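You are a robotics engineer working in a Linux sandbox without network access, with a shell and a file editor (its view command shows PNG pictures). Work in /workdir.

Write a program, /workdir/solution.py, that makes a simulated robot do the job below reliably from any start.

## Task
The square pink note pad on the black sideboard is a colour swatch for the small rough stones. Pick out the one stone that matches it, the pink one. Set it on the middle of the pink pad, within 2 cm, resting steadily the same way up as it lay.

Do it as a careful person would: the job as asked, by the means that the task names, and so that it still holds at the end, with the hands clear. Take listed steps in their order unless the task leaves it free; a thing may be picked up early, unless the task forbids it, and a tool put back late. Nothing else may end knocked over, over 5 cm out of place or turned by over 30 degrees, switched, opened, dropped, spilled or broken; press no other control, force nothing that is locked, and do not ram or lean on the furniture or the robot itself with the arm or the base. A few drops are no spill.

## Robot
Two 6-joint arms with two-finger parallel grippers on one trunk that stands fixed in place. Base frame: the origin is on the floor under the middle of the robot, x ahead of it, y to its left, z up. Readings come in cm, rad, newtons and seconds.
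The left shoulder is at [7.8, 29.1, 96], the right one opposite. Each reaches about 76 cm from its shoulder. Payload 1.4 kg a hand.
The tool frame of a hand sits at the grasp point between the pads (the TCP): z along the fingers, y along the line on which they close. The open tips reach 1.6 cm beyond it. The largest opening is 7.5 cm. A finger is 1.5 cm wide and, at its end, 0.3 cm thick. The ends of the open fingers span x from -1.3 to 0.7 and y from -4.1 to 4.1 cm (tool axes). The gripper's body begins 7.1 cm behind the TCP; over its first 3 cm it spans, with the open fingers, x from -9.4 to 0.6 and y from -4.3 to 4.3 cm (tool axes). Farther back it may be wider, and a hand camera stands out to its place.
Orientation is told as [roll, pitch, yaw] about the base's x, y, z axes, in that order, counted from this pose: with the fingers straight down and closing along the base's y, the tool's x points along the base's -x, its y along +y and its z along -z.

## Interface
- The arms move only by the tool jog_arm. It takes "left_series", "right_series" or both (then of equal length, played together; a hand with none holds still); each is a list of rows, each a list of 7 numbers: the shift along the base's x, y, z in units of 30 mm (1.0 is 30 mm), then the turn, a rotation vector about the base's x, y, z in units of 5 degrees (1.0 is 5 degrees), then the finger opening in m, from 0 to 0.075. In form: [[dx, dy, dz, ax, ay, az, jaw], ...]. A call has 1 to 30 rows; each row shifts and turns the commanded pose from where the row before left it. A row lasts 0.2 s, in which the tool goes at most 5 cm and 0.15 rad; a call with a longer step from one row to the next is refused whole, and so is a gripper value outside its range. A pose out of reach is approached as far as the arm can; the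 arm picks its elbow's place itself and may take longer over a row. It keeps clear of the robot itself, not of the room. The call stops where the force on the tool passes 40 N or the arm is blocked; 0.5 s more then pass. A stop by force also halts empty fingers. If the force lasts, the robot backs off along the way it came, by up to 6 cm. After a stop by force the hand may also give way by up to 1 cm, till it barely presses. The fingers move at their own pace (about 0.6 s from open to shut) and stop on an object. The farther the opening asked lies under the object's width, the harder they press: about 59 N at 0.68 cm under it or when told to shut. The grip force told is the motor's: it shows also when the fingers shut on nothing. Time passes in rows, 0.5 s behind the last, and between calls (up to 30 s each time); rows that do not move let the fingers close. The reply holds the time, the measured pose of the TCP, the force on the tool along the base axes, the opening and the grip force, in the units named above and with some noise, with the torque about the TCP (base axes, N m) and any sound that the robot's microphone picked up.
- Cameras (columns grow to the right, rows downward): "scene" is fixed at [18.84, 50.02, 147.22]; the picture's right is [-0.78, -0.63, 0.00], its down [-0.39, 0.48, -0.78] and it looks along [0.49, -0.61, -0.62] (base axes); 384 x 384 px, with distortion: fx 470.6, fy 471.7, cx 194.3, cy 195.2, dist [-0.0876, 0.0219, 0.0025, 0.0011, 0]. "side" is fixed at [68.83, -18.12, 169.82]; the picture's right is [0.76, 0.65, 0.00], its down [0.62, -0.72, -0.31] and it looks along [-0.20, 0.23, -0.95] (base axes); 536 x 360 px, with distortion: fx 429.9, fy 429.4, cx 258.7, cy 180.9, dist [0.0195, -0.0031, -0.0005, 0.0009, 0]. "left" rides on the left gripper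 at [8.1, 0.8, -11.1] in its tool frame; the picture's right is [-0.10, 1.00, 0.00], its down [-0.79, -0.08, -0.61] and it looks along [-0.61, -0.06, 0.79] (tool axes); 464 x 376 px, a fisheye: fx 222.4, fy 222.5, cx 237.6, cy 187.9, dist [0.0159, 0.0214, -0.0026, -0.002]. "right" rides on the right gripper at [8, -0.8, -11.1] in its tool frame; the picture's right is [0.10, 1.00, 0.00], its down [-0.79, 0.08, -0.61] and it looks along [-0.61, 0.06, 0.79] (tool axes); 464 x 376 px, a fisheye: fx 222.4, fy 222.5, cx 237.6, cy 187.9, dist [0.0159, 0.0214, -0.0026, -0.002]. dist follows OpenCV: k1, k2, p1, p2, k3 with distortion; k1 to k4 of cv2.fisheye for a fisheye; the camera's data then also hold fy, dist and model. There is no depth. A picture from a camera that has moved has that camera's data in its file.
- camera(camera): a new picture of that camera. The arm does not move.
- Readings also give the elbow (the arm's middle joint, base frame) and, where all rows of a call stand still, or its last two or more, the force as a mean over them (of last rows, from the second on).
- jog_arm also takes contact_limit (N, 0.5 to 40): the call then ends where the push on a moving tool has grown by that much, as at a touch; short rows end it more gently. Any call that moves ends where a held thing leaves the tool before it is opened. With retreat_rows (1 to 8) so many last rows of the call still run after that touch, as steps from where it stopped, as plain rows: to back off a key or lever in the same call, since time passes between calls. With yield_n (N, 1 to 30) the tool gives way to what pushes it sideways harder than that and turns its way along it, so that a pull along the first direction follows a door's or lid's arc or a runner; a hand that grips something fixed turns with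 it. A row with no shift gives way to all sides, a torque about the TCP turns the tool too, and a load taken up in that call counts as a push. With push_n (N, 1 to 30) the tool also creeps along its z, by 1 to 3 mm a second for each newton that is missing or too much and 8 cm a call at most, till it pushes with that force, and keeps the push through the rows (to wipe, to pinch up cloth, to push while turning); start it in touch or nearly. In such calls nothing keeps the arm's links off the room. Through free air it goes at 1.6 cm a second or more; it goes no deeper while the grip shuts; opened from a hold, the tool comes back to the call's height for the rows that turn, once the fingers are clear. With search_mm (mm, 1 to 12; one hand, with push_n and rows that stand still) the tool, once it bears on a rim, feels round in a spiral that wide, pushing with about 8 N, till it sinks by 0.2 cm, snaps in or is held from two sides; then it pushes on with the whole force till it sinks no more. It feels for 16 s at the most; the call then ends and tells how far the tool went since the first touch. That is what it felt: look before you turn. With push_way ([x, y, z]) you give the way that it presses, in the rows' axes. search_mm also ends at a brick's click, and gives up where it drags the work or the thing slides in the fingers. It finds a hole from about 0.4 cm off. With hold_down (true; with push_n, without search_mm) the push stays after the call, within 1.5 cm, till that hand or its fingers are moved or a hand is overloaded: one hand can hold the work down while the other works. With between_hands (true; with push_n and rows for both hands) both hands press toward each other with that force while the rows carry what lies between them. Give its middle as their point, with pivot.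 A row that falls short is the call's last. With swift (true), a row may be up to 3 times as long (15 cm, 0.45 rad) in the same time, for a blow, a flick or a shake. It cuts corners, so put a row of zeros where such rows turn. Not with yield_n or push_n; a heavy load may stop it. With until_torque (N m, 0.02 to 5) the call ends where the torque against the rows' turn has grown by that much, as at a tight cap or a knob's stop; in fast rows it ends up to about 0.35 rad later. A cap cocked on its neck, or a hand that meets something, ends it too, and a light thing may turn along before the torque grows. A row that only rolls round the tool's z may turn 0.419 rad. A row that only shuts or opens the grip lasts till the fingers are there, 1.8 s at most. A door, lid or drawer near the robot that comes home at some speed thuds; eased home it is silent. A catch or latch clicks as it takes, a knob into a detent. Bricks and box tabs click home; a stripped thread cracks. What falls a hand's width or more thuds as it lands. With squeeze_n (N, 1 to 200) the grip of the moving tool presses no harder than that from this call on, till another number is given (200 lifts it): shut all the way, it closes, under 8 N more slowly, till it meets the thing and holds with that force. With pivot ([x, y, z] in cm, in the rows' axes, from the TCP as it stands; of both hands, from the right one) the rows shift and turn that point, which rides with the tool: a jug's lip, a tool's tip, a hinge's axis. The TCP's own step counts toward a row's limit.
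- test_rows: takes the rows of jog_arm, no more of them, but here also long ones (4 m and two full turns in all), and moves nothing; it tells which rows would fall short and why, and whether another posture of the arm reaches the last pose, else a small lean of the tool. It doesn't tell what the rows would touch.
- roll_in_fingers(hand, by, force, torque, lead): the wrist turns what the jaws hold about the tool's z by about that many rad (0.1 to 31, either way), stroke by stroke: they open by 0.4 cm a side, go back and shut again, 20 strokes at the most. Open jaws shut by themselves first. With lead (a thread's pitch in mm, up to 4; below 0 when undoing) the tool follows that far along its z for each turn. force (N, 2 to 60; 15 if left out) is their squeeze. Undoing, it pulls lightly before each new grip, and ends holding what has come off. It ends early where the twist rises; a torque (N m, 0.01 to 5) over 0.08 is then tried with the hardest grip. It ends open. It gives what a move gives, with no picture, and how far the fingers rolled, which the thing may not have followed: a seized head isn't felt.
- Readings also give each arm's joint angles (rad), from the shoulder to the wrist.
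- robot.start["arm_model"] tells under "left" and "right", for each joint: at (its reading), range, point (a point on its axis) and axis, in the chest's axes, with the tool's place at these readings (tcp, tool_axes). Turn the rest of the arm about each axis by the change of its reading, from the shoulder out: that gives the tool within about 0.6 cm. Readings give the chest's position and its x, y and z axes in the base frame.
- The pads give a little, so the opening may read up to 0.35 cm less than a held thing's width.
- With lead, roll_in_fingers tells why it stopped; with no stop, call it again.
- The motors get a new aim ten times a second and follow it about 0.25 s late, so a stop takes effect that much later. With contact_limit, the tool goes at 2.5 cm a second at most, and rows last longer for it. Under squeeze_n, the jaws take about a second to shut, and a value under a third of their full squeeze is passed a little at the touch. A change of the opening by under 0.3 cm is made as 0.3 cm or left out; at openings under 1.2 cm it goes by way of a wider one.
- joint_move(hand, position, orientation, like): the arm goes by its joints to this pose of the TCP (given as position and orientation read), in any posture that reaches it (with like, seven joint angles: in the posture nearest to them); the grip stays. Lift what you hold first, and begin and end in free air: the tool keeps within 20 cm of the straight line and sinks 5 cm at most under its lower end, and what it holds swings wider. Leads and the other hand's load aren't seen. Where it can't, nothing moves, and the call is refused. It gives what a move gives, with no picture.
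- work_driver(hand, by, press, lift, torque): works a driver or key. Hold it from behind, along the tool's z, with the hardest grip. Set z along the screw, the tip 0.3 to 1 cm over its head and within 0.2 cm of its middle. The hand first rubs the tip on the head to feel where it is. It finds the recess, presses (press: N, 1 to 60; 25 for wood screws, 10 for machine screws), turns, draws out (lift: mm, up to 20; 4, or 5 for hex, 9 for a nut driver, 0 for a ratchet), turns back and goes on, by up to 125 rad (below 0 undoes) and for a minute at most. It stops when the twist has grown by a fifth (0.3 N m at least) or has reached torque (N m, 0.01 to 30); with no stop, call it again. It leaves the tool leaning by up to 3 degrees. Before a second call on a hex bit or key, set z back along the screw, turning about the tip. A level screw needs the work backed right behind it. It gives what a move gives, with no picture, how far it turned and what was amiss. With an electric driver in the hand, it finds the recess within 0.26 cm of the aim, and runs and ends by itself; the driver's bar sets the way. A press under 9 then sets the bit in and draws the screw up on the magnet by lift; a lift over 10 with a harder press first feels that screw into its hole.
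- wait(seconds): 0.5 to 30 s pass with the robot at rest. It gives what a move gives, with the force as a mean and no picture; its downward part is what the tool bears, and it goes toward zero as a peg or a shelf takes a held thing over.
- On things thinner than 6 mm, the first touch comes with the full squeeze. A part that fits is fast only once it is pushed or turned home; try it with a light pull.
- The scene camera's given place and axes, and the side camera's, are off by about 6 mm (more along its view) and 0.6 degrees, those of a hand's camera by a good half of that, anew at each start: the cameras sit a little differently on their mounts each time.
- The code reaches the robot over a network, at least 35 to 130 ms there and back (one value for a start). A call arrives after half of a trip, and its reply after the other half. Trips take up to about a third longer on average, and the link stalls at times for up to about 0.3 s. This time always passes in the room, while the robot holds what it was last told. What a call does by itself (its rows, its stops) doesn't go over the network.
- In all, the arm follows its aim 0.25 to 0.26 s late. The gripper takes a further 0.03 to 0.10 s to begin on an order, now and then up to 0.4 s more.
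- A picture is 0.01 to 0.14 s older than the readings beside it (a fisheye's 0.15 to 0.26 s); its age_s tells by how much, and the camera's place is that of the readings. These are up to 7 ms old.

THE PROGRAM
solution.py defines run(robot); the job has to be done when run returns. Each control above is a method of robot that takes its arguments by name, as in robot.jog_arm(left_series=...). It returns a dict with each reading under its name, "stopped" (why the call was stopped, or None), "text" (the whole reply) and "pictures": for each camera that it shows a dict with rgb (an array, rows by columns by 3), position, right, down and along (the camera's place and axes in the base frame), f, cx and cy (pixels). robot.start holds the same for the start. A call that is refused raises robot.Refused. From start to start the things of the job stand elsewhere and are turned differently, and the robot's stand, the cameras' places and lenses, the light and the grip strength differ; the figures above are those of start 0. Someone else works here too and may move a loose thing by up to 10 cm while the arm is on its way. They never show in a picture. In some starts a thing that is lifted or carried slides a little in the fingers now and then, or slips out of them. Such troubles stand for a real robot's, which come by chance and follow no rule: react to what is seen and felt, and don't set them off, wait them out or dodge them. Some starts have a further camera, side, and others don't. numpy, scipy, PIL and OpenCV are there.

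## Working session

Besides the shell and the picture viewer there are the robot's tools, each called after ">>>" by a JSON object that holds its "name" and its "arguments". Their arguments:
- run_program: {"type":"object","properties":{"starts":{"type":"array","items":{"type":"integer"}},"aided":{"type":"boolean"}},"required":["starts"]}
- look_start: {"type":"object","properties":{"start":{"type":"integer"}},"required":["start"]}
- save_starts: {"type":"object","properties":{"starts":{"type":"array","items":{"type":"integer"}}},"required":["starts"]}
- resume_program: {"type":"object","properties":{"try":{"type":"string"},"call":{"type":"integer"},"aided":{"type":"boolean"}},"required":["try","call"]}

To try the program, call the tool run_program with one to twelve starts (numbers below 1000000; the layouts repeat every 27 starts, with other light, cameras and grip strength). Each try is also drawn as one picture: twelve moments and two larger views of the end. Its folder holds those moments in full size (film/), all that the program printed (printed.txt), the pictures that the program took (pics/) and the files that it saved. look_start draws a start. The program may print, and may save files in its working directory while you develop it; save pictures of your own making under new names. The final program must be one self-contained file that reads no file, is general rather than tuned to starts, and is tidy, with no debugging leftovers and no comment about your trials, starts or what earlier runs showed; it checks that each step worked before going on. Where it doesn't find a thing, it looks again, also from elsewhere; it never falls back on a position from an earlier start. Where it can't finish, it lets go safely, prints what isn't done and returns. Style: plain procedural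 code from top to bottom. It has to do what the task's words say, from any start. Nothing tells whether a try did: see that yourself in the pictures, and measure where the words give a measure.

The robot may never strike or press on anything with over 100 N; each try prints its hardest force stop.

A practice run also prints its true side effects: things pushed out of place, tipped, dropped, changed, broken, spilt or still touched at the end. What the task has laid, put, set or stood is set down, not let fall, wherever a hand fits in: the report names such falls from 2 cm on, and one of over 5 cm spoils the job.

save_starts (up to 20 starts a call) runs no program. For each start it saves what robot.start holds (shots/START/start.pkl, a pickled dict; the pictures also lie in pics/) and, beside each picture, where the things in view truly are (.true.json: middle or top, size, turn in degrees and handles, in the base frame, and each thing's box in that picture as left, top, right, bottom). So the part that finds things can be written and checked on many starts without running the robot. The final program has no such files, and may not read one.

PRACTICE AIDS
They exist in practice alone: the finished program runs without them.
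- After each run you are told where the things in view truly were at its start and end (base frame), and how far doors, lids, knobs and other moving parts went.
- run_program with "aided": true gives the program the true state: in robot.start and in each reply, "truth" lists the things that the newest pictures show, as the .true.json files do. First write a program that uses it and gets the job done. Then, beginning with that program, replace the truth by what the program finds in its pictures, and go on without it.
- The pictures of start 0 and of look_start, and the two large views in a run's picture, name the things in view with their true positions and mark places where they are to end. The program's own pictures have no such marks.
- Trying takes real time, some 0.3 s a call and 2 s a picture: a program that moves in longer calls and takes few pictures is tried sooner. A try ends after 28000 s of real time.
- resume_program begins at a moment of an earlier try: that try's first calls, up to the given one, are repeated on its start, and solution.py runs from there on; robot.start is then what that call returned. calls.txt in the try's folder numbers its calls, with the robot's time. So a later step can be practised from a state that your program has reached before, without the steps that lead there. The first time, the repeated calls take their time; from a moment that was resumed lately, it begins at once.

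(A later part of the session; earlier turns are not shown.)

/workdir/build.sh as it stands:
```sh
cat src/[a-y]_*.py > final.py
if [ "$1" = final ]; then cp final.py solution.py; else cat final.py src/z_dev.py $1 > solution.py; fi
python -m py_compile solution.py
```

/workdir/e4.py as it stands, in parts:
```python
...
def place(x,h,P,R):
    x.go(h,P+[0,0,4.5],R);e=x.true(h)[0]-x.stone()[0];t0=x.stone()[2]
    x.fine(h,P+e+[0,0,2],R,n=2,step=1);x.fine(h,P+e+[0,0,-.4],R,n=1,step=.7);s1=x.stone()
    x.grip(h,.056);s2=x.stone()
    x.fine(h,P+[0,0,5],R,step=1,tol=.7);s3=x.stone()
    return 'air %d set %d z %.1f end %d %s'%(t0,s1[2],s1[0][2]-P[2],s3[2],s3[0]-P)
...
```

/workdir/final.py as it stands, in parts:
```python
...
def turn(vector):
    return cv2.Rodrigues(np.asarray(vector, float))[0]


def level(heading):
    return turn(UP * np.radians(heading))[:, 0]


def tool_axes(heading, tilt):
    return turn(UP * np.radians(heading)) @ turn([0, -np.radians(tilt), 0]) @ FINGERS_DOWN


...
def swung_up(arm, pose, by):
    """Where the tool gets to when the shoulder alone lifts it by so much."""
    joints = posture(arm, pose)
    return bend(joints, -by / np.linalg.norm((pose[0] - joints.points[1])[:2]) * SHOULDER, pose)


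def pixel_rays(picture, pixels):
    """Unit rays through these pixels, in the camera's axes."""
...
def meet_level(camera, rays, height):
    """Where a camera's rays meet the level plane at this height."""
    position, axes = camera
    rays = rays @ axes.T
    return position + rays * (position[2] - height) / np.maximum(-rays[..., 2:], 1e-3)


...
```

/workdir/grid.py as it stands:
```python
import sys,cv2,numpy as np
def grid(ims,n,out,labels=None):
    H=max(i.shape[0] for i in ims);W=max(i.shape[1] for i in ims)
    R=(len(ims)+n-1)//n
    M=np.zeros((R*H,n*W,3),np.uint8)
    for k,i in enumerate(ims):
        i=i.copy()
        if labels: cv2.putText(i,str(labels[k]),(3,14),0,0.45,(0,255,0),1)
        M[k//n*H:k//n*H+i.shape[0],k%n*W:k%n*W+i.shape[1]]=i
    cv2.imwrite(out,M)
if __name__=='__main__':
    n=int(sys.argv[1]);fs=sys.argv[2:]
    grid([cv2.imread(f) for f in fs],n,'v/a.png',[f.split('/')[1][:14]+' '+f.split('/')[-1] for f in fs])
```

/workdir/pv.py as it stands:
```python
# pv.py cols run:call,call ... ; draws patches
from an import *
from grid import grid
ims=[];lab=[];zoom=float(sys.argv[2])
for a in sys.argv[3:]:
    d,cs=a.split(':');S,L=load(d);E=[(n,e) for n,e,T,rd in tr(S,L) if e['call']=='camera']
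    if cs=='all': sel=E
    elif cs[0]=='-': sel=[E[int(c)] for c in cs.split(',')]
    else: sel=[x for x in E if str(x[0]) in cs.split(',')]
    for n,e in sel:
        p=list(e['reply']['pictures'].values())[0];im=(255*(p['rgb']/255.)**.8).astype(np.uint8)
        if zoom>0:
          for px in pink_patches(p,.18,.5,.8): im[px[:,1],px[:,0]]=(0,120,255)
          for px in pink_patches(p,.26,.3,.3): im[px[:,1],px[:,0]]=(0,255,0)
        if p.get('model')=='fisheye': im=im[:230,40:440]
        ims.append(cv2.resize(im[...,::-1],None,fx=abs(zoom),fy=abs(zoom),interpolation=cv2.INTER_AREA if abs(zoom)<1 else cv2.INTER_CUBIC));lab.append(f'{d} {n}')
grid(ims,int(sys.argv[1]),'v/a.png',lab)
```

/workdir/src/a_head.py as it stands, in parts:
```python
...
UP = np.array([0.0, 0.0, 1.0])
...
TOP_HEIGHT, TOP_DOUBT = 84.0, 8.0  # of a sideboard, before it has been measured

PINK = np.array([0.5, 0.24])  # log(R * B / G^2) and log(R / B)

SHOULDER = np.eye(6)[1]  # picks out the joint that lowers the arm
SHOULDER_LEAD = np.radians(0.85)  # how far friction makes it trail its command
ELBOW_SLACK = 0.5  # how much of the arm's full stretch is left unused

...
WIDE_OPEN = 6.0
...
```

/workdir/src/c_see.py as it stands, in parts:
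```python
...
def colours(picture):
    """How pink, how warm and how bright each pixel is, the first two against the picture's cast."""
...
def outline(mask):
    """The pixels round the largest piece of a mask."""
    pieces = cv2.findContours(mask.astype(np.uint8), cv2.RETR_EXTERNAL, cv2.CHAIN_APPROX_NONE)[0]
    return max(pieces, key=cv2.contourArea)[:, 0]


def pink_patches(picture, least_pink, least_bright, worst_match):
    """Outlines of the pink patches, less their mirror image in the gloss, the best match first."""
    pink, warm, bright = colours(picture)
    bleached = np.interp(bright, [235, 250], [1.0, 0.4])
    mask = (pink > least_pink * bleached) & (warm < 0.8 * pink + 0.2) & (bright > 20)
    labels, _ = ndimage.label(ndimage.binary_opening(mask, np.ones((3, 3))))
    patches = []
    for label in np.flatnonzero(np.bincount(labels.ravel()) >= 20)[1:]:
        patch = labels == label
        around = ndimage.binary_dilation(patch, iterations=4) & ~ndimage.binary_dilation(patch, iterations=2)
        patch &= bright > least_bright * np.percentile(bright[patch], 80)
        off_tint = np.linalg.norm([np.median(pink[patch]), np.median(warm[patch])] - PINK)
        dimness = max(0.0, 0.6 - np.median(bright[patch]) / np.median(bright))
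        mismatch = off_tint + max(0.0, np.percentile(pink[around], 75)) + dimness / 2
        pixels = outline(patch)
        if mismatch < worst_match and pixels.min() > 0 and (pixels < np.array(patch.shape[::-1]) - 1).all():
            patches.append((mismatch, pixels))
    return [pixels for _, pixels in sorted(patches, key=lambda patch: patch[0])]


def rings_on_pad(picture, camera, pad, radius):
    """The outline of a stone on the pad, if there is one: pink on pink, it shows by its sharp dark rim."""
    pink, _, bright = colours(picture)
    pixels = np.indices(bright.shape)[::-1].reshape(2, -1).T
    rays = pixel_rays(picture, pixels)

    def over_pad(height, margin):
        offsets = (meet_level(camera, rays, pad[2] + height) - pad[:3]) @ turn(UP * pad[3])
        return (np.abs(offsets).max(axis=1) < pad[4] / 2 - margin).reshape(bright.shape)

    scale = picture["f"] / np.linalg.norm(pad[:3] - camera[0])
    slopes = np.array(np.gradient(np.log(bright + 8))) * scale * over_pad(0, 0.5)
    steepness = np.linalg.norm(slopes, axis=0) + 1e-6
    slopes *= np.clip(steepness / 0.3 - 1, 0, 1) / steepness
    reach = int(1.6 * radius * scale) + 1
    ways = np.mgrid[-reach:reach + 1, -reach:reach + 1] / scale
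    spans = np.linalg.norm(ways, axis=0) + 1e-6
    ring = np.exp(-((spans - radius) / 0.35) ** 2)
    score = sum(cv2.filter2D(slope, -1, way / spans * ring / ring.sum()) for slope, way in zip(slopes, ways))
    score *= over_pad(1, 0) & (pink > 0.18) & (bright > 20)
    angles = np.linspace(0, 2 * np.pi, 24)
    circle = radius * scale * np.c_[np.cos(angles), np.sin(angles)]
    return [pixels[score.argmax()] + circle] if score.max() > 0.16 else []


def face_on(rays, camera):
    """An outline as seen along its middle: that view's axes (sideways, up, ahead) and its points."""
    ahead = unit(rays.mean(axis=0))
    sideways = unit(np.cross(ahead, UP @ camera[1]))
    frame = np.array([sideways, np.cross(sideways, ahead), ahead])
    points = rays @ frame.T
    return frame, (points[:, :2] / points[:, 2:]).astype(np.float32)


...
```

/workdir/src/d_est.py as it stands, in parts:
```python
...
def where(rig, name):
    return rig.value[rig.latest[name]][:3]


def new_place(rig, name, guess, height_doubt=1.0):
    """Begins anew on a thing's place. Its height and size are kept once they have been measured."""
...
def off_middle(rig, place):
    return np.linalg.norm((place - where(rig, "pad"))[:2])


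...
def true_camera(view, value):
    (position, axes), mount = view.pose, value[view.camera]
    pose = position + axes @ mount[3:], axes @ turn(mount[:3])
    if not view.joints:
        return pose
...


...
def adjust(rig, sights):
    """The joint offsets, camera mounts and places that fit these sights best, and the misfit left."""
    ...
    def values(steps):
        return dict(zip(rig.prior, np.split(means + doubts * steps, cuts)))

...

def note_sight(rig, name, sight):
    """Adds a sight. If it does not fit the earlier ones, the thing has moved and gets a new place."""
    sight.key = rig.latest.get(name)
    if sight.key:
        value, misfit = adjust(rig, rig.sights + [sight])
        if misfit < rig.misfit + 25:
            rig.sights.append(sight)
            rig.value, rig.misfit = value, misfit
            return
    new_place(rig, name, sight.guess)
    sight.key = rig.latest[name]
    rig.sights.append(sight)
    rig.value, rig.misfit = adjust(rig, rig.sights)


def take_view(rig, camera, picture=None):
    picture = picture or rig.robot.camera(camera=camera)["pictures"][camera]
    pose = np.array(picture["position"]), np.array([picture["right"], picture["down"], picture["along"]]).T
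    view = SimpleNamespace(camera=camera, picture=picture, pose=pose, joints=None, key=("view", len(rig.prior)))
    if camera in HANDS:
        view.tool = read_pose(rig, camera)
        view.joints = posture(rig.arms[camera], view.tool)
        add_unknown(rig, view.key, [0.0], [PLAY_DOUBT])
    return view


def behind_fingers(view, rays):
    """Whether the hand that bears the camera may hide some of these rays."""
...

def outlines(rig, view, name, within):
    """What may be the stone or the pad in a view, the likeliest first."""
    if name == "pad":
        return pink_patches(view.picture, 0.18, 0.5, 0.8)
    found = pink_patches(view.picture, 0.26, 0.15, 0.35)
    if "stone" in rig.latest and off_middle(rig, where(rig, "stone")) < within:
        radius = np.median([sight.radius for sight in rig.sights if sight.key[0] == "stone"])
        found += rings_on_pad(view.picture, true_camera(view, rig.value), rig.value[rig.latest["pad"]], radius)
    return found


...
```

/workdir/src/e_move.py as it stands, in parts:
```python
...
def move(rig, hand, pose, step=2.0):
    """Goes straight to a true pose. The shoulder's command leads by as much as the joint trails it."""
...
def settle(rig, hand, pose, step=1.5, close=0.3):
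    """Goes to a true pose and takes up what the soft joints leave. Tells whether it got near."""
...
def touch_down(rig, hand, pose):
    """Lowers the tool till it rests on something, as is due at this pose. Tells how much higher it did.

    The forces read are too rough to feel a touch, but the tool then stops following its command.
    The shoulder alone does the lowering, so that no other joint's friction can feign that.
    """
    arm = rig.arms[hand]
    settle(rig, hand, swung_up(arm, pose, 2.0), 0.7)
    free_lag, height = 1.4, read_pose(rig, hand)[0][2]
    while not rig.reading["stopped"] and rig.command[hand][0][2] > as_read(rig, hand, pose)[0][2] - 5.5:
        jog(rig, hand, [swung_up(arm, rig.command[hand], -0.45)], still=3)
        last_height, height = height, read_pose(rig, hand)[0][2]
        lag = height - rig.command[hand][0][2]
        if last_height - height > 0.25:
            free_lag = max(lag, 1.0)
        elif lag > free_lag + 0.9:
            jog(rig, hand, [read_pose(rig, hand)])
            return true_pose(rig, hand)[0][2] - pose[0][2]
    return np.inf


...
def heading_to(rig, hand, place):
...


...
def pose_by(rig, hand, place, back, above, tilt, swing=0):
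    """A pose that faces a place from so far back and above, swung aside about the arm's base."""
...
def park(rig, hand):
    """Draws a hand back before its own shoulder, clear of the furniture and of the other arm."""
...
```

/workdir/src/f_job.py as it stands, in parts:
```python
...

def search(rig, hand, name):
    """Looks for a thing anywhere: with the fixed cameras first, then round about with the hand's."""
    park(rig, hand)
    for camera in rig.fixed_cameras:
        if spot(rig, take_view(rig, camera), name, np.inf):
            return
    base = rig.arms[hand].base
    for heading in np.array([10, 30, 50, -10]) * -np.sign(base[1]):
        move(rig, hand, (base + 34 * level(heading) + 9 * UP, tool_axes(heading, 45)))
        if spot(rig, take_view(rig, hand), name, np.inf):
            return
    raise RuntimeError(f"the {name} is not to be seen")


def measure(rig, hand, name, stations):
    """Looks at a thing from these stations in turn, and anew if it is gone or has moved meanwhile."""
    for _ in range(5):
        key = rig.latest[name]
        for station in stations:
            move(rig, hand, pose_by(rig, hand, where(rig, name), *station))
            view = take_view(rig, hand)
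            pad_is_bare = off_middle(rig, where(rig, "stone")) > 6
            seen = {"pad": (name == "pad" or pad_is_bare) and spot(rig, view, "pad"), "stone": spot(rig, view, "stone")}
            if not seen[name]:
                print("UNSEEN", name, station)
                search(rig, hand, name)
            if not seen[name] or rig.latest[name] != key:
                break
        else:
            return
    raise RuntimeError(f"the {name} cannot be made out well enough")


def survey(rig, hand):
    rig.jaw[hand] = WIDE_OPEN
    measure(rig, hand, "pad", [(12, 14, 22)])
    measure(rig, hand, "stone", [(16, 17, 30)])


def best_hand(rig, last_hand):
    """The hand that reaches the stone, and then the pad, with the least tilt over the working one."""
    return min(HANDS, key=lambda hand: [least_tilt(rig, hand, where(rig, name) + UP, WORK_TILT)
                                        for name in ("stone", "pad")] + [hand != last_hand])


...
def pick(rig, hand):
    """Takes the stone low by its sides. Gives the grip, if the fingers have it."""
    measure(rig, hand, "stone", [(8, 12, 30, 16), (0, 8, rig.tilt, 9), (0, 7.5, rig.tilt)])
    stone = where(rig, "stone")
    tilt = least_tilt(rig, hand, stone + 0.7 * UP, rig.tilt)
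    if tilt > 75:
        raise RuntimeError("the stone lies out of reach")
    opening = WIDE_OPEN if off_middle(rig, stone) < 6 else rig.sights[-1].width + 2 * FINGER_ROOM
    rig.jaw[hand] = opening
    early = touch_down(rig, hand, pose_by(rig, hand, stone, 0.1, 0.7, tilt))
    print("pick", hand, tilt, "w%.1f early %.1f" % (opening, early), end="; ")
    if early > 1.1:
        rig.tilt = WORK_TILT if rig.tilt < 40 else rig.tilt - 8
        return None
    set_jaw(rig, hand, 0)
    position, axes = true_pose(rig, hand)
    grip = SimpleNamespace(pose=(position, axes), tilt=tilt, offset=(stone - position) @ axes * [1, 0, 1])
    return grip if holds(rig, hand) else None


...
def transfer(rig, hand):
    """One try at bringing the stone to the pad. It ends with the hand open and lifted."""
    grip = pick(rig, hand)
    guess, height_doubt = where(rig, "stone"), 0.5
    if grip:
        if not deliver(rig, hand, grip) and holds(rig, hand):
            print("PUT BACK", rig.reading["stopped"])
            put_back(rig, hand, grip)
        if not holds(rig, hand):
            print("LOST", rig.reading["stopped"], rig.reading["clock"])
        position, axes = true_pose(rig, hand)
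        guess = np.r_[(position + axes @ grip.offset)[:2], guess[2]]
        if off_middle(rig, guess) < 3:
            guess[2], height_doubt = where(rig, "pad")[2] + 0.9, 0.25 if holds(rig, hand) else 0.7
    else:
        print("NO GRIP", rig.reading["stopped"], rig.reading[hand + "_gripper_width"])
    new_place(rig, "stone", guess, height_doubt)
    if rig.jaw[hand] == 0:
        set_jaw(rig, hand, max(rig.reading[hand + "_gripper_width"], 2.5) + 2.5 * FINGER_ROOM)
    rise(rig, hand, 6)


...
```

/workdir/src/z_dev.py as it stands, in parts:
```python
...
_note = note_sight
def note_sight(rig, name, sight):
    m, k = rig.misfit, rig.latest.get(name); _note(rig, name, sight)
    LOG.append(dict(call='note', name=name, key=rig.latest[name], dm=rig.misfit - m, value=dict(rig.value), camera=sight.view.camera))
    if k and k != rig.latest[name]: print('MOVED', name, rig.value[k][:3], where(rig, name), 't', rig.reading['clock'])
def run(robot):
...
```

View /workdir/v/a.png

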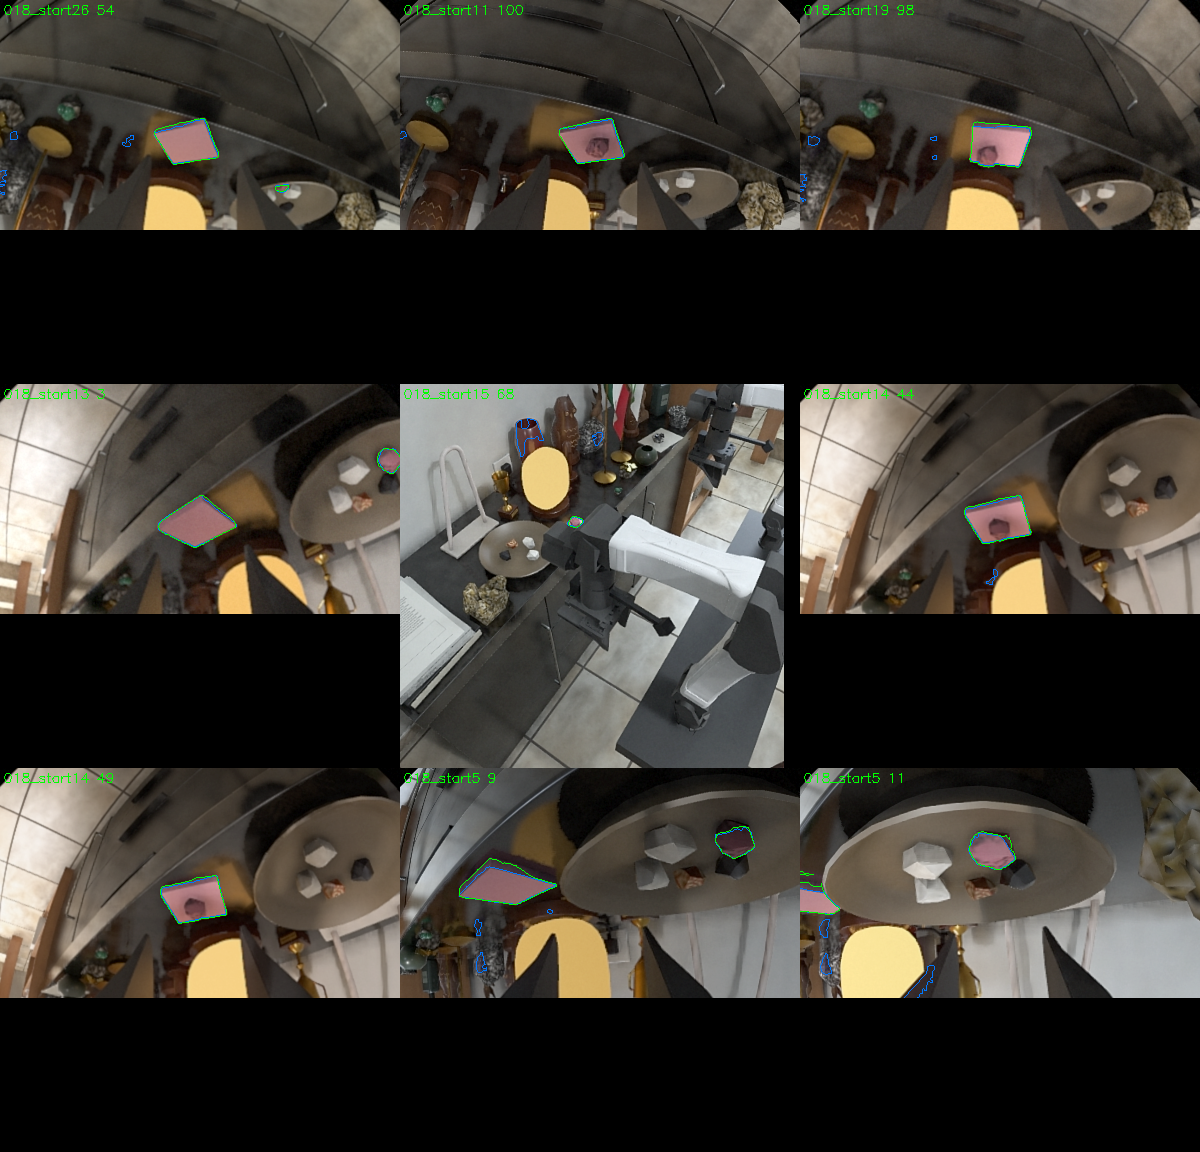

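```bash
cd /workdir; python refc.py '018_*' 2>&1 | cut -c1-170; python an.py 018_start15 jn 0 40 | cut -c1-170| sed 's/transfer\///'
```

```text
018_start0 misfit 29/8 [-0.06  2.82 -3.33  3.77 -0.17 -0.84] [-0.01  0.03 -0.25]
   22 stone tilt 51 tcp-thing ref [0.23 0.08 0.11] est [ 0.36 -0.14  0.24] w 2.72 stone moved [-0.07  0.29  0.00] tilt 0 0
   45 pad tilt 64 tcp-thing ref [0.00 0.03 1.71] est [0.66 0.13 1.58] w 4.19 stone moved [ 0.00  0.00 -0.10] tilt 4 0
018_start11 misfit 40/19 [ 0.44  1.92 -2.98  3.74 -0.79  0.13] [0.06 0.16 0.13]
   26 stone tilt 51 tcp-thing ref [0.62 0.19 0.81] est [0.46 0.04 1.25] w 0.0 stone moved [-0.72 -0.07  0.00] tilt 0 0
   48 stone tilt 52 tcp-thing ref [0.32 0.17 0.57] est [ 0.42 -0.03  1.02] w 2.47 stone moved [ 0.05 -0.41  0.00] tilt 0 4
   71 pad tilt 65 tcp-thing ref [-0.06 -0.25  2.40] est [0.33 0.00 2.62] w 4.03 stone moved [-0.05  0.22 -0.10] tilt 10 0
018_start12 misfit 23/8 [ 0.71  0.64 -1.24  0.22  1.63 -2.55] [-0.01  0.12 -0.78]
   20 stone tilt 51 tcp-thing ref [ 0.89 -0.14  0.53] est [ 0.38 -0.09  0.87] w 2.77 stone moved [-0.05 -0.22  0.00] tilt 0 1
   43 pad tilt 59 tcp-thing ref [ 1.19 -0.11  2.35] est [ 0.93 -0.10  2.32] w 4.17 stone moved [-0.06  0.08 -0.20] tilt 8 0
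018_start13 misfit 29/10 [-0.57  1.76 -2.35  2.33 -1.64  3.90] [-0.00  0.03 -0.42]
   26 stone tilt 52 tcp-thing ref [0.81 0.32 0.43] est [ 0.49 -0.05  0.86] w 2.76 stone moved [-0.06  0.19  0.00] tilt 0 0
   49 pad tilt 53 tcp-thing ref [ 0.42 -0.35  1.58] est [ 0.86 -0.18  1.48] w 4.19 stone moved [ 0.06 -0.08  0.00] tilt 1 0
018_start14 misfit 119/11 [-0.53  0.21 -0.28 -1.42 -0.48 -3.58] [ 0.10  0.16 -0.29]
   21 stone tilt 51 tcp-thing ref [ 0.80 -0.36  0.26] est [ 0.43 -0.14  0.58] w 2.77 stone moved [-0.03 -0.22  0.00] tilt 0 2
   39 pad tilt 50 tcp-thing ref [0.88 0.01 1.36] est [ 0.97 -0.11  1.33] w 4.28 stone moved [-0.06  0.08  0.00] tilt 2 0
018_start15 misfit 60/9 [-0.60  0.04 -0.72 -1.90 -0.82 -1.47] [0.13 0.20 0.21]
   20 stone tilt 52 tcp-thing ref [ 0.10 -0.09  0.46] est [ 0.41 -0.20  0.66] w 2.91 stone moved [0.00 0.00 0.00] tilt 0 0
   37 pad tilt 51 tcp-thing ref [ 1.40 -0.45  1.64] est [ 1.11 -0.04  2.03] w 4.39 stone moved [0.00 0.00 0.00] tilt 1 0
018_start18 misfit 12/9 [-0.30  0.30 -0.60 -0.16 -0.60  0.01] [-0.01  0.08 -0.61]
   25 stone tilt 51 tcp-thing ref [0.94 0.10 0.70] est [ 0.37 -0.00  1.04] w 2.76 stone moved [-0.02  0.10  0.00] tilt 0 0
   47 pad tilt 51 tcp-thing ref [ 0.51 -0.03  1.78] est [ 0.73 -0.04  1.79] w 4.25 stone moved [-0.05  0.08  0.00] tilt 1 0
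018_start19 misfit 63/16 [-0.54  0.11 -0.83 -2.22  0.24 -0.94] [ 0.15  0.15 -0.75]
   20 stone tilt 51 tcp-thing ref [ 1.11 -0.31  0.45] est [ 0.54 -0.21  0.96] w 2.77 stone moved [-0.02  0.10  0.00] tilt 0 2
   43 stone tilt 51 tcp-thing ref [ 1.08 -0.46  0.48] est [ 0.50 -0.40  0.94] w 2.81 stone moved [0.00 0.00 0.00] tilt 0 1
   64 pad tilt 59 tcp-thing ref [ 1.63 -0.56  2.17] est [ 1.51 -0.22  2.04] w 4.29 stone moved [0.00 0.00 0.00] tilt 3 0
018_start26 misfit 20/10 [ 0.52  1.49 -1.76  1.68  0.82  2.89] [-0.00 -0.02  0.51]
   22 stone tilt 52 tcp-thing ref [-0.45 -0.11  0.47] est [ 0.39 -0.27  0.31] w 2.8 stone moved [-0.10 -0.35  0.00] tilt 0 1
018_start5 misfit 114/10 [ 0.59  1.37 -2.10  1.73  1.17  1.91] [ 0.04  0.12 -0.37]
   20 stone tilt 50 tcp-thing ref [-0.01  0.06  0.55] est [ 0.09 -0.12  0.74] w 2.75 stone moved [-0.19 -0.07  0.00] tilt 0 3
   38 pad tilt 62 tcp-thing ref [ 0.89 -0.46  1.89] est [ 0.95 -0.13  1.86] w 4.24 stone moved [ 0.01  0.14 -0.10] tilt 6 0
018_start6 misfit 19/9 [ 0.27  0.37 -0.35 -1.27  1.20  0.03] [-0.01  0.08 -0.59]
   21 stone tilt 52 tcp-thing ref [ 0.63 -0.10  0.25] est [ 0.18 -0.21  0.45] w 2.8 stone moved [-0.28 -0.11  0.00] tilt 0 0
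   41 pad tilt 63 tcp-thing ref [ 0.91 -0.06  1.58] est [ 0.88 -0.04  1.51] w 4.27 stone moved [0.00 0.00 0.00] tilt 3 0
018_start7 misfit 11/8 [ 0.10  0.42 -0.60 -0.11  0.09 -1.17] [-0.03  0.02 -0.31]
   21 stone tilt 51 tcp-thing ref [-0.35 -0.14  0.37] est [ 0.16 -0.22  0.28] w 2.8 stone moved [-0.05 -0.22  0.00] tilt 0 0
   46 pad tilt 63 tcp-thing ref [ 0.12 -0.16  1.52] est [ 0.79 -0.10  1.37] w 4.3 stone moved [ 0.08  0.07 -0.20] tilt 8 0
0    scene ('pad', 6) dm 0.5 err [-0.9 -0.1 -0.2] [7.2] dq [-0.0  0.0 -0.0  0.0 -0.0 -0.0]
0    scene ('stone', 7) dm 0.0 err [-1.4  0.3  0.5] [] dq [-0.0  0.0 -0.0  0.0 -0.0 -0.0]
1 r park [ 26.2 -30.0 102.2] t1 w 7.5 lag [-0.3  0.0  0.1] st [66.4, 16.1, 83.5] 0  
2 l survey/measure [50.0  0.4 96.5] t25 w 6.0 lag [ 0.1  0.1 -0.4] st [66.4, 16.1, 83.5] 0  
3    left ('pad', 6) dm 2.0 err [-2.3  1.2  1.7] [7.1] dq [ 0.3 -1.3  0.8 -1.3 -0.3  0.0]
3    left ('stone', 7) dm 0.1 err [-2.0  0.4  1.1] [] dq [ 0.3 -1.3  0.8 -1.3 -0.2 -0.6]
4 l survey/measure [ 48.9  20.0 101.9] t30 w 6.0 lag [-0.1  0.1  0.4] st [66.4, 16.1, 83.5] 0  
5    left ('pad', 6) dm 3.8 err [-1.8  0.1  0.5] [7.3] dq [ 0.8 -0.5 -0.1 -1.0  1.8 -0.2]
5    left ('stone', 7) dm 2.9 err [-1.6 -0.2 -0.1] [] dq [ 0.7 -0.4 -0.3 -1.1  1.8 -0.4]
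6 l pick/measure [51.6  4.4 94.9] t29 w 6.0 lag [ 0.1 -0.2 -0.3] st [66.4, 16.1, 83.5] 0  
7    left ('stone', 7) dm 2.1 err [-1.8  0.0  0.1] [] dq [ 0.5 -0.1 -0.9 -0.6  1.4 -0.5]
8 l pick/measure [61.5  7.0 91.1] t49 w 6.0 lag [ 0.2  0.2 -0.4] st [66.4, 16.1, 83.5] 0  
9    left ('pad', 6) dm 16.5 err [-0.5 -0.8 -1.0] [7.8] dq [-1.1  0.1 -0.3 -1.5 -1.1 -2.4]
9    left ('stone', 7) dm 4.6 err [-0.8 -0.3 -0.8] [] dq [-0.9 -0.1  0.4 -2.4 -0.5 -1.8]
10 l pick/measure [65.3 15.7 89.7] t49 w 6.0 lag [ 0.2  0.2 -0.4] st [66.4, 16.1, 83.5] 0  
11    left ('stone', 7) dm 0.5 err [-0.7 -0.2 -0.9] [] dq [-1.0  0.1  0.2 -2.3 -0.6 -1.8]
12 l pick/touch_down/settle [66.0 15.7 85.4] t52 w 4.2 lag [-0.2  0.2 -0.9] st [66.4, 16.1, 83.5] 0  
13 l pick/touch_down [65.9 15.7 84.8] t52 w 4.2 lag [-0.2  0.2 -0.8] st [66.4, 16.1, 83.5] 0  
14 l pick/touch_down [65.7 15.7 84.1] t51 w 4.2 lag [-0.1  0.2 -0.5] st [66.4, 16.1, 83.5] 0  
15 l pick/touch_down [65.7 15.7 84.0] t51 w 4.2 lag [-0.2  0.2 -0.9] st [66.4, 16.1, 83.5] 0  
16 l pick/touch_down [65.6 15.8 83.3] t50 w 4.2 lag [-0.1  0.2 -0.7] st [66.4, 16.1, 83.5] 0  
17 l pick/touch_down [65.6 15.8 83.3] t50 w 4.2 lag [-0.3  0.2 -1.1] st [66.4, 16.1, 83.5] 0  
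18 l pick/touch_down [65.7 15.7 83.3] t50 w 4.2 lag [-0.5  0.3 -1.5] st [66.4, 16.1, 83.5] 0  
19 l pick/touch_down [66.0 15.7 83.2] t51 w 4.2 lag [-0.9  0.4 -1.9] st [66.4, 16.1, 83.5] 0  
20 l pick/touch_down [66.0 15.6 83.3] t51 w 4.2 lag [-0.0  0.1 -0.0] st [66.4, 16.1, 83.5] 0  
21 l pick/set_jaw [66.0 15.6 83.3] t51 w 2.91 lag [-0.1  0.0 -0.1] st [66.4, 16.1, 83.5] 0  
22 l deliver/rise/settle [66.5 15.5 86.9] t54 w 2.91 lag [ 0.5 -0.1  1.8] st [66.8, 16.0, 87.2] 3  
23 l deliver/rise/settle [66.7 15.4 87.7] t54 w 2.91 lag [ 0.5 -0.0  1.7] st [67.0, 16.0, 88.0] 3  
24 l deliver/settle [60.8 -7.0 87.1] t49 w 2.91 lag [-0.1 -0.3 -0.2] st [61.7, -6.4, 87.0] 2  
25    left ('pad', 6) dm 5.6 err [-0.4 -0.9 -0.9] [7.7] dq [-1.0 -0.1  0.6 -2.5 -0.6 -2.3]
26 l deliver/touch_down/settle [61.0 -6.9 85.3] t50 w 2.9 lag [ 0.0 -0.3 -0.5] st [61.7, -6.6, 85.3] 1  
27 l deliver/touch_down/settle [61.1 -7.2 85.4] t51 w 2.9 lag [ 0.1 -0.4 -0.2] st [61.9, -6.7, 85.4] 1  
28 l deliver/touch_down/settle [61.2 -7.5 85.9] t51 w 2.9 lag [-0.1 -0.1 -0.4] st [62.2, -7.0, 85.8] 1  
29 l deliver/touch_down [61.2 -7.5 85.6] t51 w 2.9 lag [-0.1 -0.2 -0.5] st [62.1, -6.9, 85.6] 1  
30 l deliver/touch_down [61.2 -7.4 85.3] t51 w 2.9 lag [-0.1 -0.1 -0.6] st [62.1, -6.9, 85.2] 1  
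31 l deliver/touch_down [61.1 -7.4 84.8] t50 w 2.9 lag [-0.2 -0.2 -0.6] st [62.0, -6.9, 84.7] 2  
32 l deliver/touch_down [61.0 -7.3 84.2] t50 w 2.9 lag [-0.1 -0.2 -0.5] st [61.9, -6.8, 84.1] 2  
33 l deliver/touch_down [61.0 -7.3 84.1] t50 w 2.89 lag [-0.2 -0.1 -0.8] st [61.9, -6.8, 84.0] 2  
34 l deliver/touch_down [61.1 -7.5 84.1] t50 w 2.89 lag [-0.4  0.1 -1.2] st [62.1, -6.9, 84.0] 1  
35 l deliver/touch_down [61.3 -7.5 84.0] t50 w 2.89 lag [-0.7  0.2 -1.6] st [62.2, -7.0, 84.0] 1  
36 l deliver/touch_down [61.3 -7.6 84.0] t50 w 2.89 lag [-0.7  0.3 -2.0] st [62.3, -7.1, 84.0] 1  
37 l deliver/touch_down [61.4 -7.5 84.1] t50 w 2.89 lag [-0.1 -0.1 -0.1] st [62.3, -7.1, 84.0] 1  
38 l set_jaw [61.4 -7.6 84.2] t50 w 4.39 lag [-0.1 -0.0 -0.1] st [62.3, -7.1, 84.0] 0  
39 l rise/settle [62.1 -8.0 89.8] t55 w 4.39 lag [ 0.0 -0.1  1.4] st [62.3, -7.1, 84.0] 0  
40 l survey/measure [50.5 -0.3 95.4] t25 w 5.99 lag [ 0.1  0.1 -0.1] st [62.3, -7.1, 84.0] 0  
```

```bash
cd /workdir; sed -i "s/if p.get('model')=='fisheye': im=im\[:230,40:440\]/if p.get('model')=='fisheye': im=im[30:210,:400]/" pv.py; python pv.py 3 1 018_start5:11 018_start14:9,25 018_start15:9,25 018_start19:9,32,48,73; python an.py 018_start19 n | cut -c1-150; python an.py 018_start19 j 20 24;python an.py 018_start26 j 22 28
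```

```text
0    scene ('pad', 6) dm 0.2 err [-1.7 -0.4  0.2] [7.3] dq [-0.0 -0.0  0.0 -0.0 -0.0 -0.0]
0    scene ('stone', 7) dm 0.0 err [-1.7 -0.4  0.5] [] dq [ 0.0  0.0 -0.0  0.0 -0.0  0.0]
3    left ('pad', 6) dm 2.4 err [-1.5  0.7  0.8] [7.1] dq [-0.5 -1.7  0.8 -1.3  0.7  0.3]
5    left ('pad', 6) dm 0.9 err [-1.3  0.5  0.6] [7.2] dq [-0.4 -1.6  0.7 -1.3  0.7 -1.3]
5    left ('stone', 7) dm 0.0 err [-0.3 -0.4 -1.0] [] dq [-0.4 -1.6  0.7 -1.4  0.7 -1.3]
7    left ('stone', 7) dm 2.5 err [-0.7 -0.4  0.1] [] dq [-0.3 -1.8  0.9 -2.1  0.9 -1.1]
9    left ('pad', 6) dm 7.9 err [-0.1 -0.5 -0.1] [7.4] dq [-0.9 -1.3  1.4 -3.3 -0.0 -1.5]
9    left ('stone', 7) dm 0.1 err [ 0.0 -0.5 -0.5] [] dq [-0.9 -1.3  1.5 -3.4  0.0 -1.5]
11    left ('stone', 7) dm 1.1 err [ 0.1 -0.5 -0.6] [] dq [-0.9 -0.8  1.0 -3.3 -0.1 -1.3]
26    left ('pad', 6) dm 5.8 err [ 0.2 -0.9 -0.7] [7.6] dq [-0.9 -0.5  0.8 -3.2 -0.0 -1.2]
28    left ('pad', 6) dm 0.6 err [ 0.2 -0.9 -0.6] [7.6] dq [-0.9 -0.5  0.8 -3.3 -0.0 -1.2]
28    left ('stone', 13) dm 0.0 err [-0.0 -0.5 -0.6] [] dq [-0.9 -0.5  0.8 -3.3 -0.0 -1.2]
30    left ('stone', 13) dm 0.0 err [ 0.0 -0.5 -0.6] [] dq [-0.9 -0.6  0.8 -3.3 -0.0 -1.2]
32    left ('pad', 6) dm 1.5 err [ 0.2 -0.9 -0.6] [7.6] dq [-1.0 -0.6  1.0 -3.4 -0.0 -1.3]
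32    left ('stone', 13) dm 0.1 err [ 0.1 -0.5 -0.7] [] dq [-0.9 -0.7  1.0 -3.4 -0.0 -1.2]
34    left ('stone', 13) dm 0.3 err [ 0.2 -0.5 -0.7] [] dq [-1.0 -0.6  0.8 -3.4 -0.1 -1.2]
48    left ('pad', 20) dm 2.2 err [-0.5 -0.7 -0.5] [7.6] dq [-1.0  0.1  0.7 -3.4 -0.2 -1.2]
53    left ('pad', 20) dm 0.9 err [-0.5 -0.6 -0.5] [7.6] dq [-1.0  0.1  0.7 -3.4 -0.2 -1.1]
71    left ('pad', 24) dm 13.7 err [-1.0  0.0 -0.6] [7.5] dq [-1.0  0.1  0.6 -3.5 -0.2 -1.1]
71    left ('stone', 22) dm 0.0 err [-1.0 -0.1 -0.6] [] dq [-1.0  0.1  0.6 -3.5 -0.2 -1.1]
73    left ('pad', 24) dm 13.0 err [-0.8 -0.1 -0.6] [7.5] dq [-1.0  0.1  0.6 -3.5 -0.2 -1.1]
73    left ('stone', 22) dm 1.1 err [-0.8 -0.3 -0.6] [] dq [-1.0  0.1  0.6 -3.5 -0.2 -1.1]
75    left ('stone', 22) dm 0.3 err [-0.7 -0.3 -0.6] [] dq [-1.0  0.1  0.6 -3.5 -0.2 -1.1]
81    scene ('pad', 24) dm 2.7 err [-0.7 -0.0 -0.6] [7.5] dq [-0.9 -0.1  0.9 -3.7 -0.2 -1.2]
86    scene ('pad', 24) dm 1.4 err [-0.6 -0.0 -0.6] [7.5] dq [-0.8 -0.2  1.1 -3.8 -0.1 -1.2]
91    scene ('pad', 24) dm 1.0 err [-0.6  0.0 -0.6] [7.5] dq [-0.8 -0.2  1.1 -3.8 -0.1 -1.2]
96    scene ('pad', 24) dm 0.8 err [-0.5  0.0 -0.6] [7.5] dq [-0.8 -0.2  1.2 -3.9 -0.1 -1.2]
101    scene ('pad', 24) dm 0.8 err [-0.5  0.0 -0.6] [7.5] dq [-0.8 -0.3  1.2 -3.9 -0.1 -1.2]
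20 l transfer/pick/touch_down [67.0 15.3 83.9] t52 w 4.29 lag [-0.0  0.1 -0.1] st [66.4, 16.1, 83.5] 0  
21 l transfer/pick/set_jaw [67.1 15.3 83.9] t52 w 2.77 lag [-0.1  0.1 -0.1] st [66.4, 16.2, 83.5] 2  
22 l transfer/deliver/rise/settle [67.7 15.1 88.2] t55 w 1.33 lag [ 0.2 -0.0  1.2] st [66.1, 16.4, 83.5] 0 stopped in row 6 (left hand): the held thing left the tool;  
23 l transfer/set_jaw [67.6 15.0 88.1] t55 w 3.96 lag [0.1 0.1 0.0] st [66.1, 16.4, 83.5] 0  
24 l transfer/rise/settle [68.0 14.9 93.9] t61 w 3.96 lag [ 0.1 -0.0  1.1] st [66.1, 16.4, 83.5] 0  
22 l transfer/pick/touch_down [65.3 10.5 83.7] t51 w 4.3 lag [-0.0  0.1 -0.2] st [66.4, 11.1, 83.5] 0  
23 l transfer/pick/set_jaw [65.3 10.5 83.7] t51 w 2.8 lag [-0.1  0.1 -0.2] st [66.2, 10.8, 83.5] 1  
24 l transfer/deliver/rise/settle [65.9 10.3 87.8] t54 w 2.8 lag [ 0.2 -0.1  1.4] st [66.8, 10.6, 87.5] 4  
25 l transfer/deliver/settle [61.3 -3.5 87.8] t54 w 1.15 lag [ -3.9 -12.0  -0.5] st [63.5, 2.8, 83.5] 0 stopped in row 12 (left hand): the held thing left the tool; 
26 l transfer/set_jaw [61.3 -3.5 87.8] t54 w 3.99 lag [-0.0 -0.0 -0.0] st [63.5, 2.8, 83.5] 0  
27 l transfer/rise/settle [61.7 -3.6 93.4] t59 w 3.99 lag [ 0.1 -0.1  1.4] st [63.5, 2.8, 83.5] 0  
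28 l survey/measure [50.7 -9.2 96.4] t39 w 5.98 lag [-0.2 -0.2 -0.4] st [63.5, 2.8, 83.5] 0  
```

View /workdir/v/a.png

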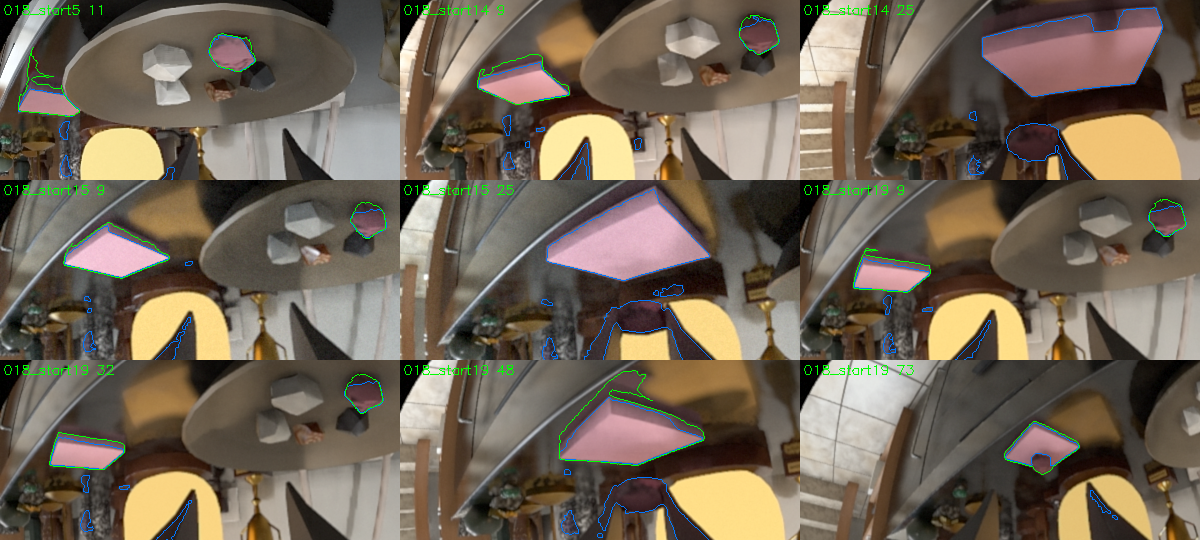

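```bash
cd /workdir; cat > ed.py <<'EOF'
def rep(f,*pairs):
    f='src/'+f;s=open(f).read()
    for a,b in zip(pairs[::2],pairs[1::2]):
        assert a in s,(f,a); s=s.replace(a,b)
    open(f,'w').write(s)
def sub(f,a,b,new):
    f='src/'+f;s=open(f).read();i=s.index(a);j=s.index(b,i) if b else len(s);open(f,'w').write(s[:i]+new+s[j:])
EOF
python - <<'EOF'
from ed import *
rep('a_head.py','ELBOW_SLACK =','SKID = 0.45  # how far the fingertips slide outwards while they feel for a surface\nELBOW_SLACK =',
 'PINK = np.array([0.5, 0.24])  # log(R * B / G^2) and log(R / B)\n','PINK = np.array([0.5, 0.24])  # log(R * B / G^2) and log(R / B)\nPALEST_PINK = 0.18\n')
rep('c_see.py','def pink_patches(picture, least_pink, least_bright, worst_match):','def pink_patches(picture, least_pink, least_bright, worst_match, ignored=False):',
 '    bleached =','    pink = np.where(ignored, 0, pink)\n    bleached =')
sub('c_see.py','def rings_on_pad(','def face_on(','''def pad_insets(picture, camera, pad):
    """How far inside the pad's square each pixel's ray passes, by height over the pad's top."""
    shape = picture["rgb"].shape[:2]
    rays = pixel_rays(picture, np.indices(shape)[::-1].reshape(2, -1).T)
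    insets = {}
    for height in (-2, -1, 0, 1):
        offsets = (meet_level(camera, rays, pad[2] + height) - pad[:3]) @ turn(UP * pad[3])
        insets[height] = pad[4] / 2 - np.abs(offsets[:, :2]).max(axis=1).reshape(shape)
    return insets


def stone_patches(picture, camera, pad, radius):
    """Outlines of what may be the stone, given the pad's place.

    Beside the pad it shows by its colour. On the pad, pink on pink, it shows by its sharp dark rim.
    """
    pink, _, bright = colours(picture)
    pinkish = (pink > PALEST_PINK) & (bright > 20)
    inset = pad_insets(picture, camera, pad)
    top = inset[0] > 0.5
    if pinkish[top].sum() <= top.sum() / 2:
        return pink_patches(picture, *STONE_LIMITS)
    found = pink_patches(picture, *STONE_LIMITS, np.max([inset[0], inset[-1], inset[-2]], axis=0) > -0.6)

    scale = picture["f"] / np.linalg.norm(pad[:3] - camera[0])
    slopes = np.array(np.gradient(np.log(bright + 8))) * scale * top
    steepness = np.linalg.norm(slopes, axis=0) + 1e-6
    slopes *= np.clip(steepness / 0.3 - 1, 0, 1) / steepness
    reach = int(1.6 * radius * scale) + 1
    ways = np.mgrid[-reach:reach + 1, -reach:reach + 1] / scale
    spans = np.linalg.norm(ways, axis=0) + 1e-6
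    ring = np.exp(-((spans - radius) / 0.35) ** 2)
    score = sum(cv2.filter2D(slope, -1, way / spans * ring / ring.sum()) for slope, way in zip(slopes, ways))
    score *= pinkish & (inset[1] > 0)
    if score.max() > 0.16:
        middle = np.unravel_index(score.argmax(), score.shape)[::-1]
        angles = np.linspace(0, 2 * np.pi, 24)
        found.insert(0, middle + radius * scale * np.c_[np.cos(angles), np.sin(angles)])
    return found


''')
rep('a_head.py','PALEST_PINK = 0.18\n','PALEST_PINK = 0.18\n# The least pinkness and the least share of its own brightness within a patch, and its worst mismatch.\nPAD_LIMITS = PALEST_PINK, 0.5, 0.8\nSTONE_LIMITS = 0.26, 0.15, 0.35\n')
sub('d_est.py','def note_sight(','def take_view(','''def note_sight(rig, name, sight, sought):
    """Adds a sight, and tells whether it did.

    If it does not fit the earlier ones, a thing that was sought has moved and gets a new place,
    while a glimpse in passing is dropped.
    """
    if name in rig.latest:
        sight.key = rig.latest[name]
        value, misfit = adjust(rig, rig.sights + [sight])
        if misfit < rig.misfit + (50 if sought else 15):
            rig.sights.append(sight)
            rig.value, rig.misfit = value, misfit
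            return True
    if sought:
        new_place(rig, name, sight.guess)
        sight.key = rig.latest[name]
        rig.sights.append(sight)
        rig.value, rig.misfit = adjust(rig, rig.sights)
    return sought


''')
sub('d_est.py','def outlines(',None,'''def outlines(rig, view, name):
    """What may be the stone or the pad in a view, the likeliest first."""
    if name == "pad":
        return pink_patches(view.picture, *PAD_LIMITS)
    radii = [sight.radius for sight in rig.sights if sight.key[0] == "stone"]
    if not radii:
        return pink_patches(view.picture, *STONE_LIMITS)
    return stone_patches(view.picture, true_camera(view, rig.value), rig.value[rig.latest["pad"]], np.median(radii))


def spot(rig, view, name, within=14.0, sought=True):
    """Looks for the stone or the pad in a view, so far from its last place at most, and notes the sight."""
    camera = true_camera(view, rig.value)
    last = where(rig, name) if name in rig.latest else None
    shape_of = stone_shape if name == "stone" else pad_shape
    for pixels in outlines(rig, view, name):
        rays = pixel_rays(view.picture, pixels)
        sight = shape_of(rays, camera, TOP_HEIGHT if last is None else last[2])
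        if sight is None or behind_fingers(view, rays):
            continue
        if min(np.linalg.norm(sight.guess[:3] - arm.base) for arm in rig.arms.values()) > 85:
            continue
        if last is None or np.linalg.norm(sight.guess[:3] - last) < within:
            sight.view = view
            return note_sight(rig, name, sight, sought)
    return False
''')
rep('e_move.py','''    settle(rig, hand, swung_up(arm, pose, 2.0), 0.7)
''','''    position, axes = swung_up(arm, pose, 2.0)
    settle(rig, hand, (position - SKID * level(heading_to(rig, hand, position)), axes), 0.7)
''')
sub('f_job.py','def search(','def best_hand(','''def search(rig, hand, name):
    """Looks for a thing anywhere: round about with the hand's camera, then with the fixed ones."""
    base = rig.arms[hand].base
    for heading in np.array([35, 15, 55, -5]) * -np.sign(base[1]):
        move(rig, hand, (base + 36 * level(heading) + 9 * UP, tool_axes(heading, 45)))
        if spot(rig, take_view(rig, hand), name, np.inf):
            return
    park(rig, hand)
    if not any(spot(rig, take_view(rig, camera), name, np.inf) for camera in rig.fixed_cameras):
        raise RuntimeError(f"the {name} is not to be seen")


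def measure(rig, hand, name, stations):
    """Looks at a thing from these stations in turn, and anew if it is gone or has moved meanwhile."""
    misses = 0
    for _ in range(6):
        key = rig.latest[name]
        for back, above, tilt, swing in stations:
            move(rig, hand, pose_by(rig, hand, where(rig, name), back, above + misses, tilt, swing + 2 * misses))
            view = take_view(rig, hand)
            if name == "pad":
                seen = spot(rig, view, "pad")
                spot(rig, view, "stone", sought=False)
            else:
                if above > 12 or off_middle(rig, where(rig, "stone")) > 9:
                    spot(rig, view, "pad", sought=False)
                seen = spot(rig, view, "stone")
            if not seen:
                print("UNSEEN", name, back, above, end="; ")
                misses += 1
                search(rig, hand, name)
            if not seen or rig.latest[name] != key:
                break
        else:
            return
    raise RuntimeError(f"the {name} cannot be made out well enough")


def survey(rig, hand):
    """Measures the stone and the pad from high up. A stone at the pad's edge would spoil its outline."""
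    rig.jaw[hand] = WIDE_OPEN
    measure(rig, hand, "stone", [(15, 17, 30, 0)])
    if not 2.5 < off_middle(rig, where(rig, "stone")) < 9:
        measure(rig, hand, "pad", [(9, 14, 36, 0)])


''')
rep('f_job.py','(0, 7.5, rig.tilt)]','(0, 7.5, rig.tilt, 0)]')
rep('z_dev.py','def note_sight(rig, name, sight):','def note_sight(rig, name, sight, sought):','_note(rig, name, sight)','ok = _note(rig, name, sight, sought)',
"camera=sight.view.camera))","camera=sight.view.camera + ('' if ok else ' DROP')))",
"print('MOVED', name, rig.value[k][:3], where(rig, name), 't', rig.reading['clock'])","print('MOVED', name, where(rig, name) - rig.value[k][:3], 't', rig.reading['clock'], end='; ')\n    return ok")
rep('f_job.py','print("LOST", rig.reading["stopped"], rig.reading["clock"])','print("LOST", rig.reading["clock"], end="; ")')
EOF
sh build.sh; python bh.py | head -3
```

```text
0 left [[34, 68], [76, 26]] [65.9 16.4 84.0] [ 62.5 -17.2  83.0] r 1.50
1 left [[39, 60], [66, 25]] [66.6 10.9 84.0] [ 61.8 -14.9  81.9] r 1.46
2 left [[38, 57], [67, 26]] [66.4 11.5 84.0] [ 61.8 -13.1  83.4] r 1.49
```

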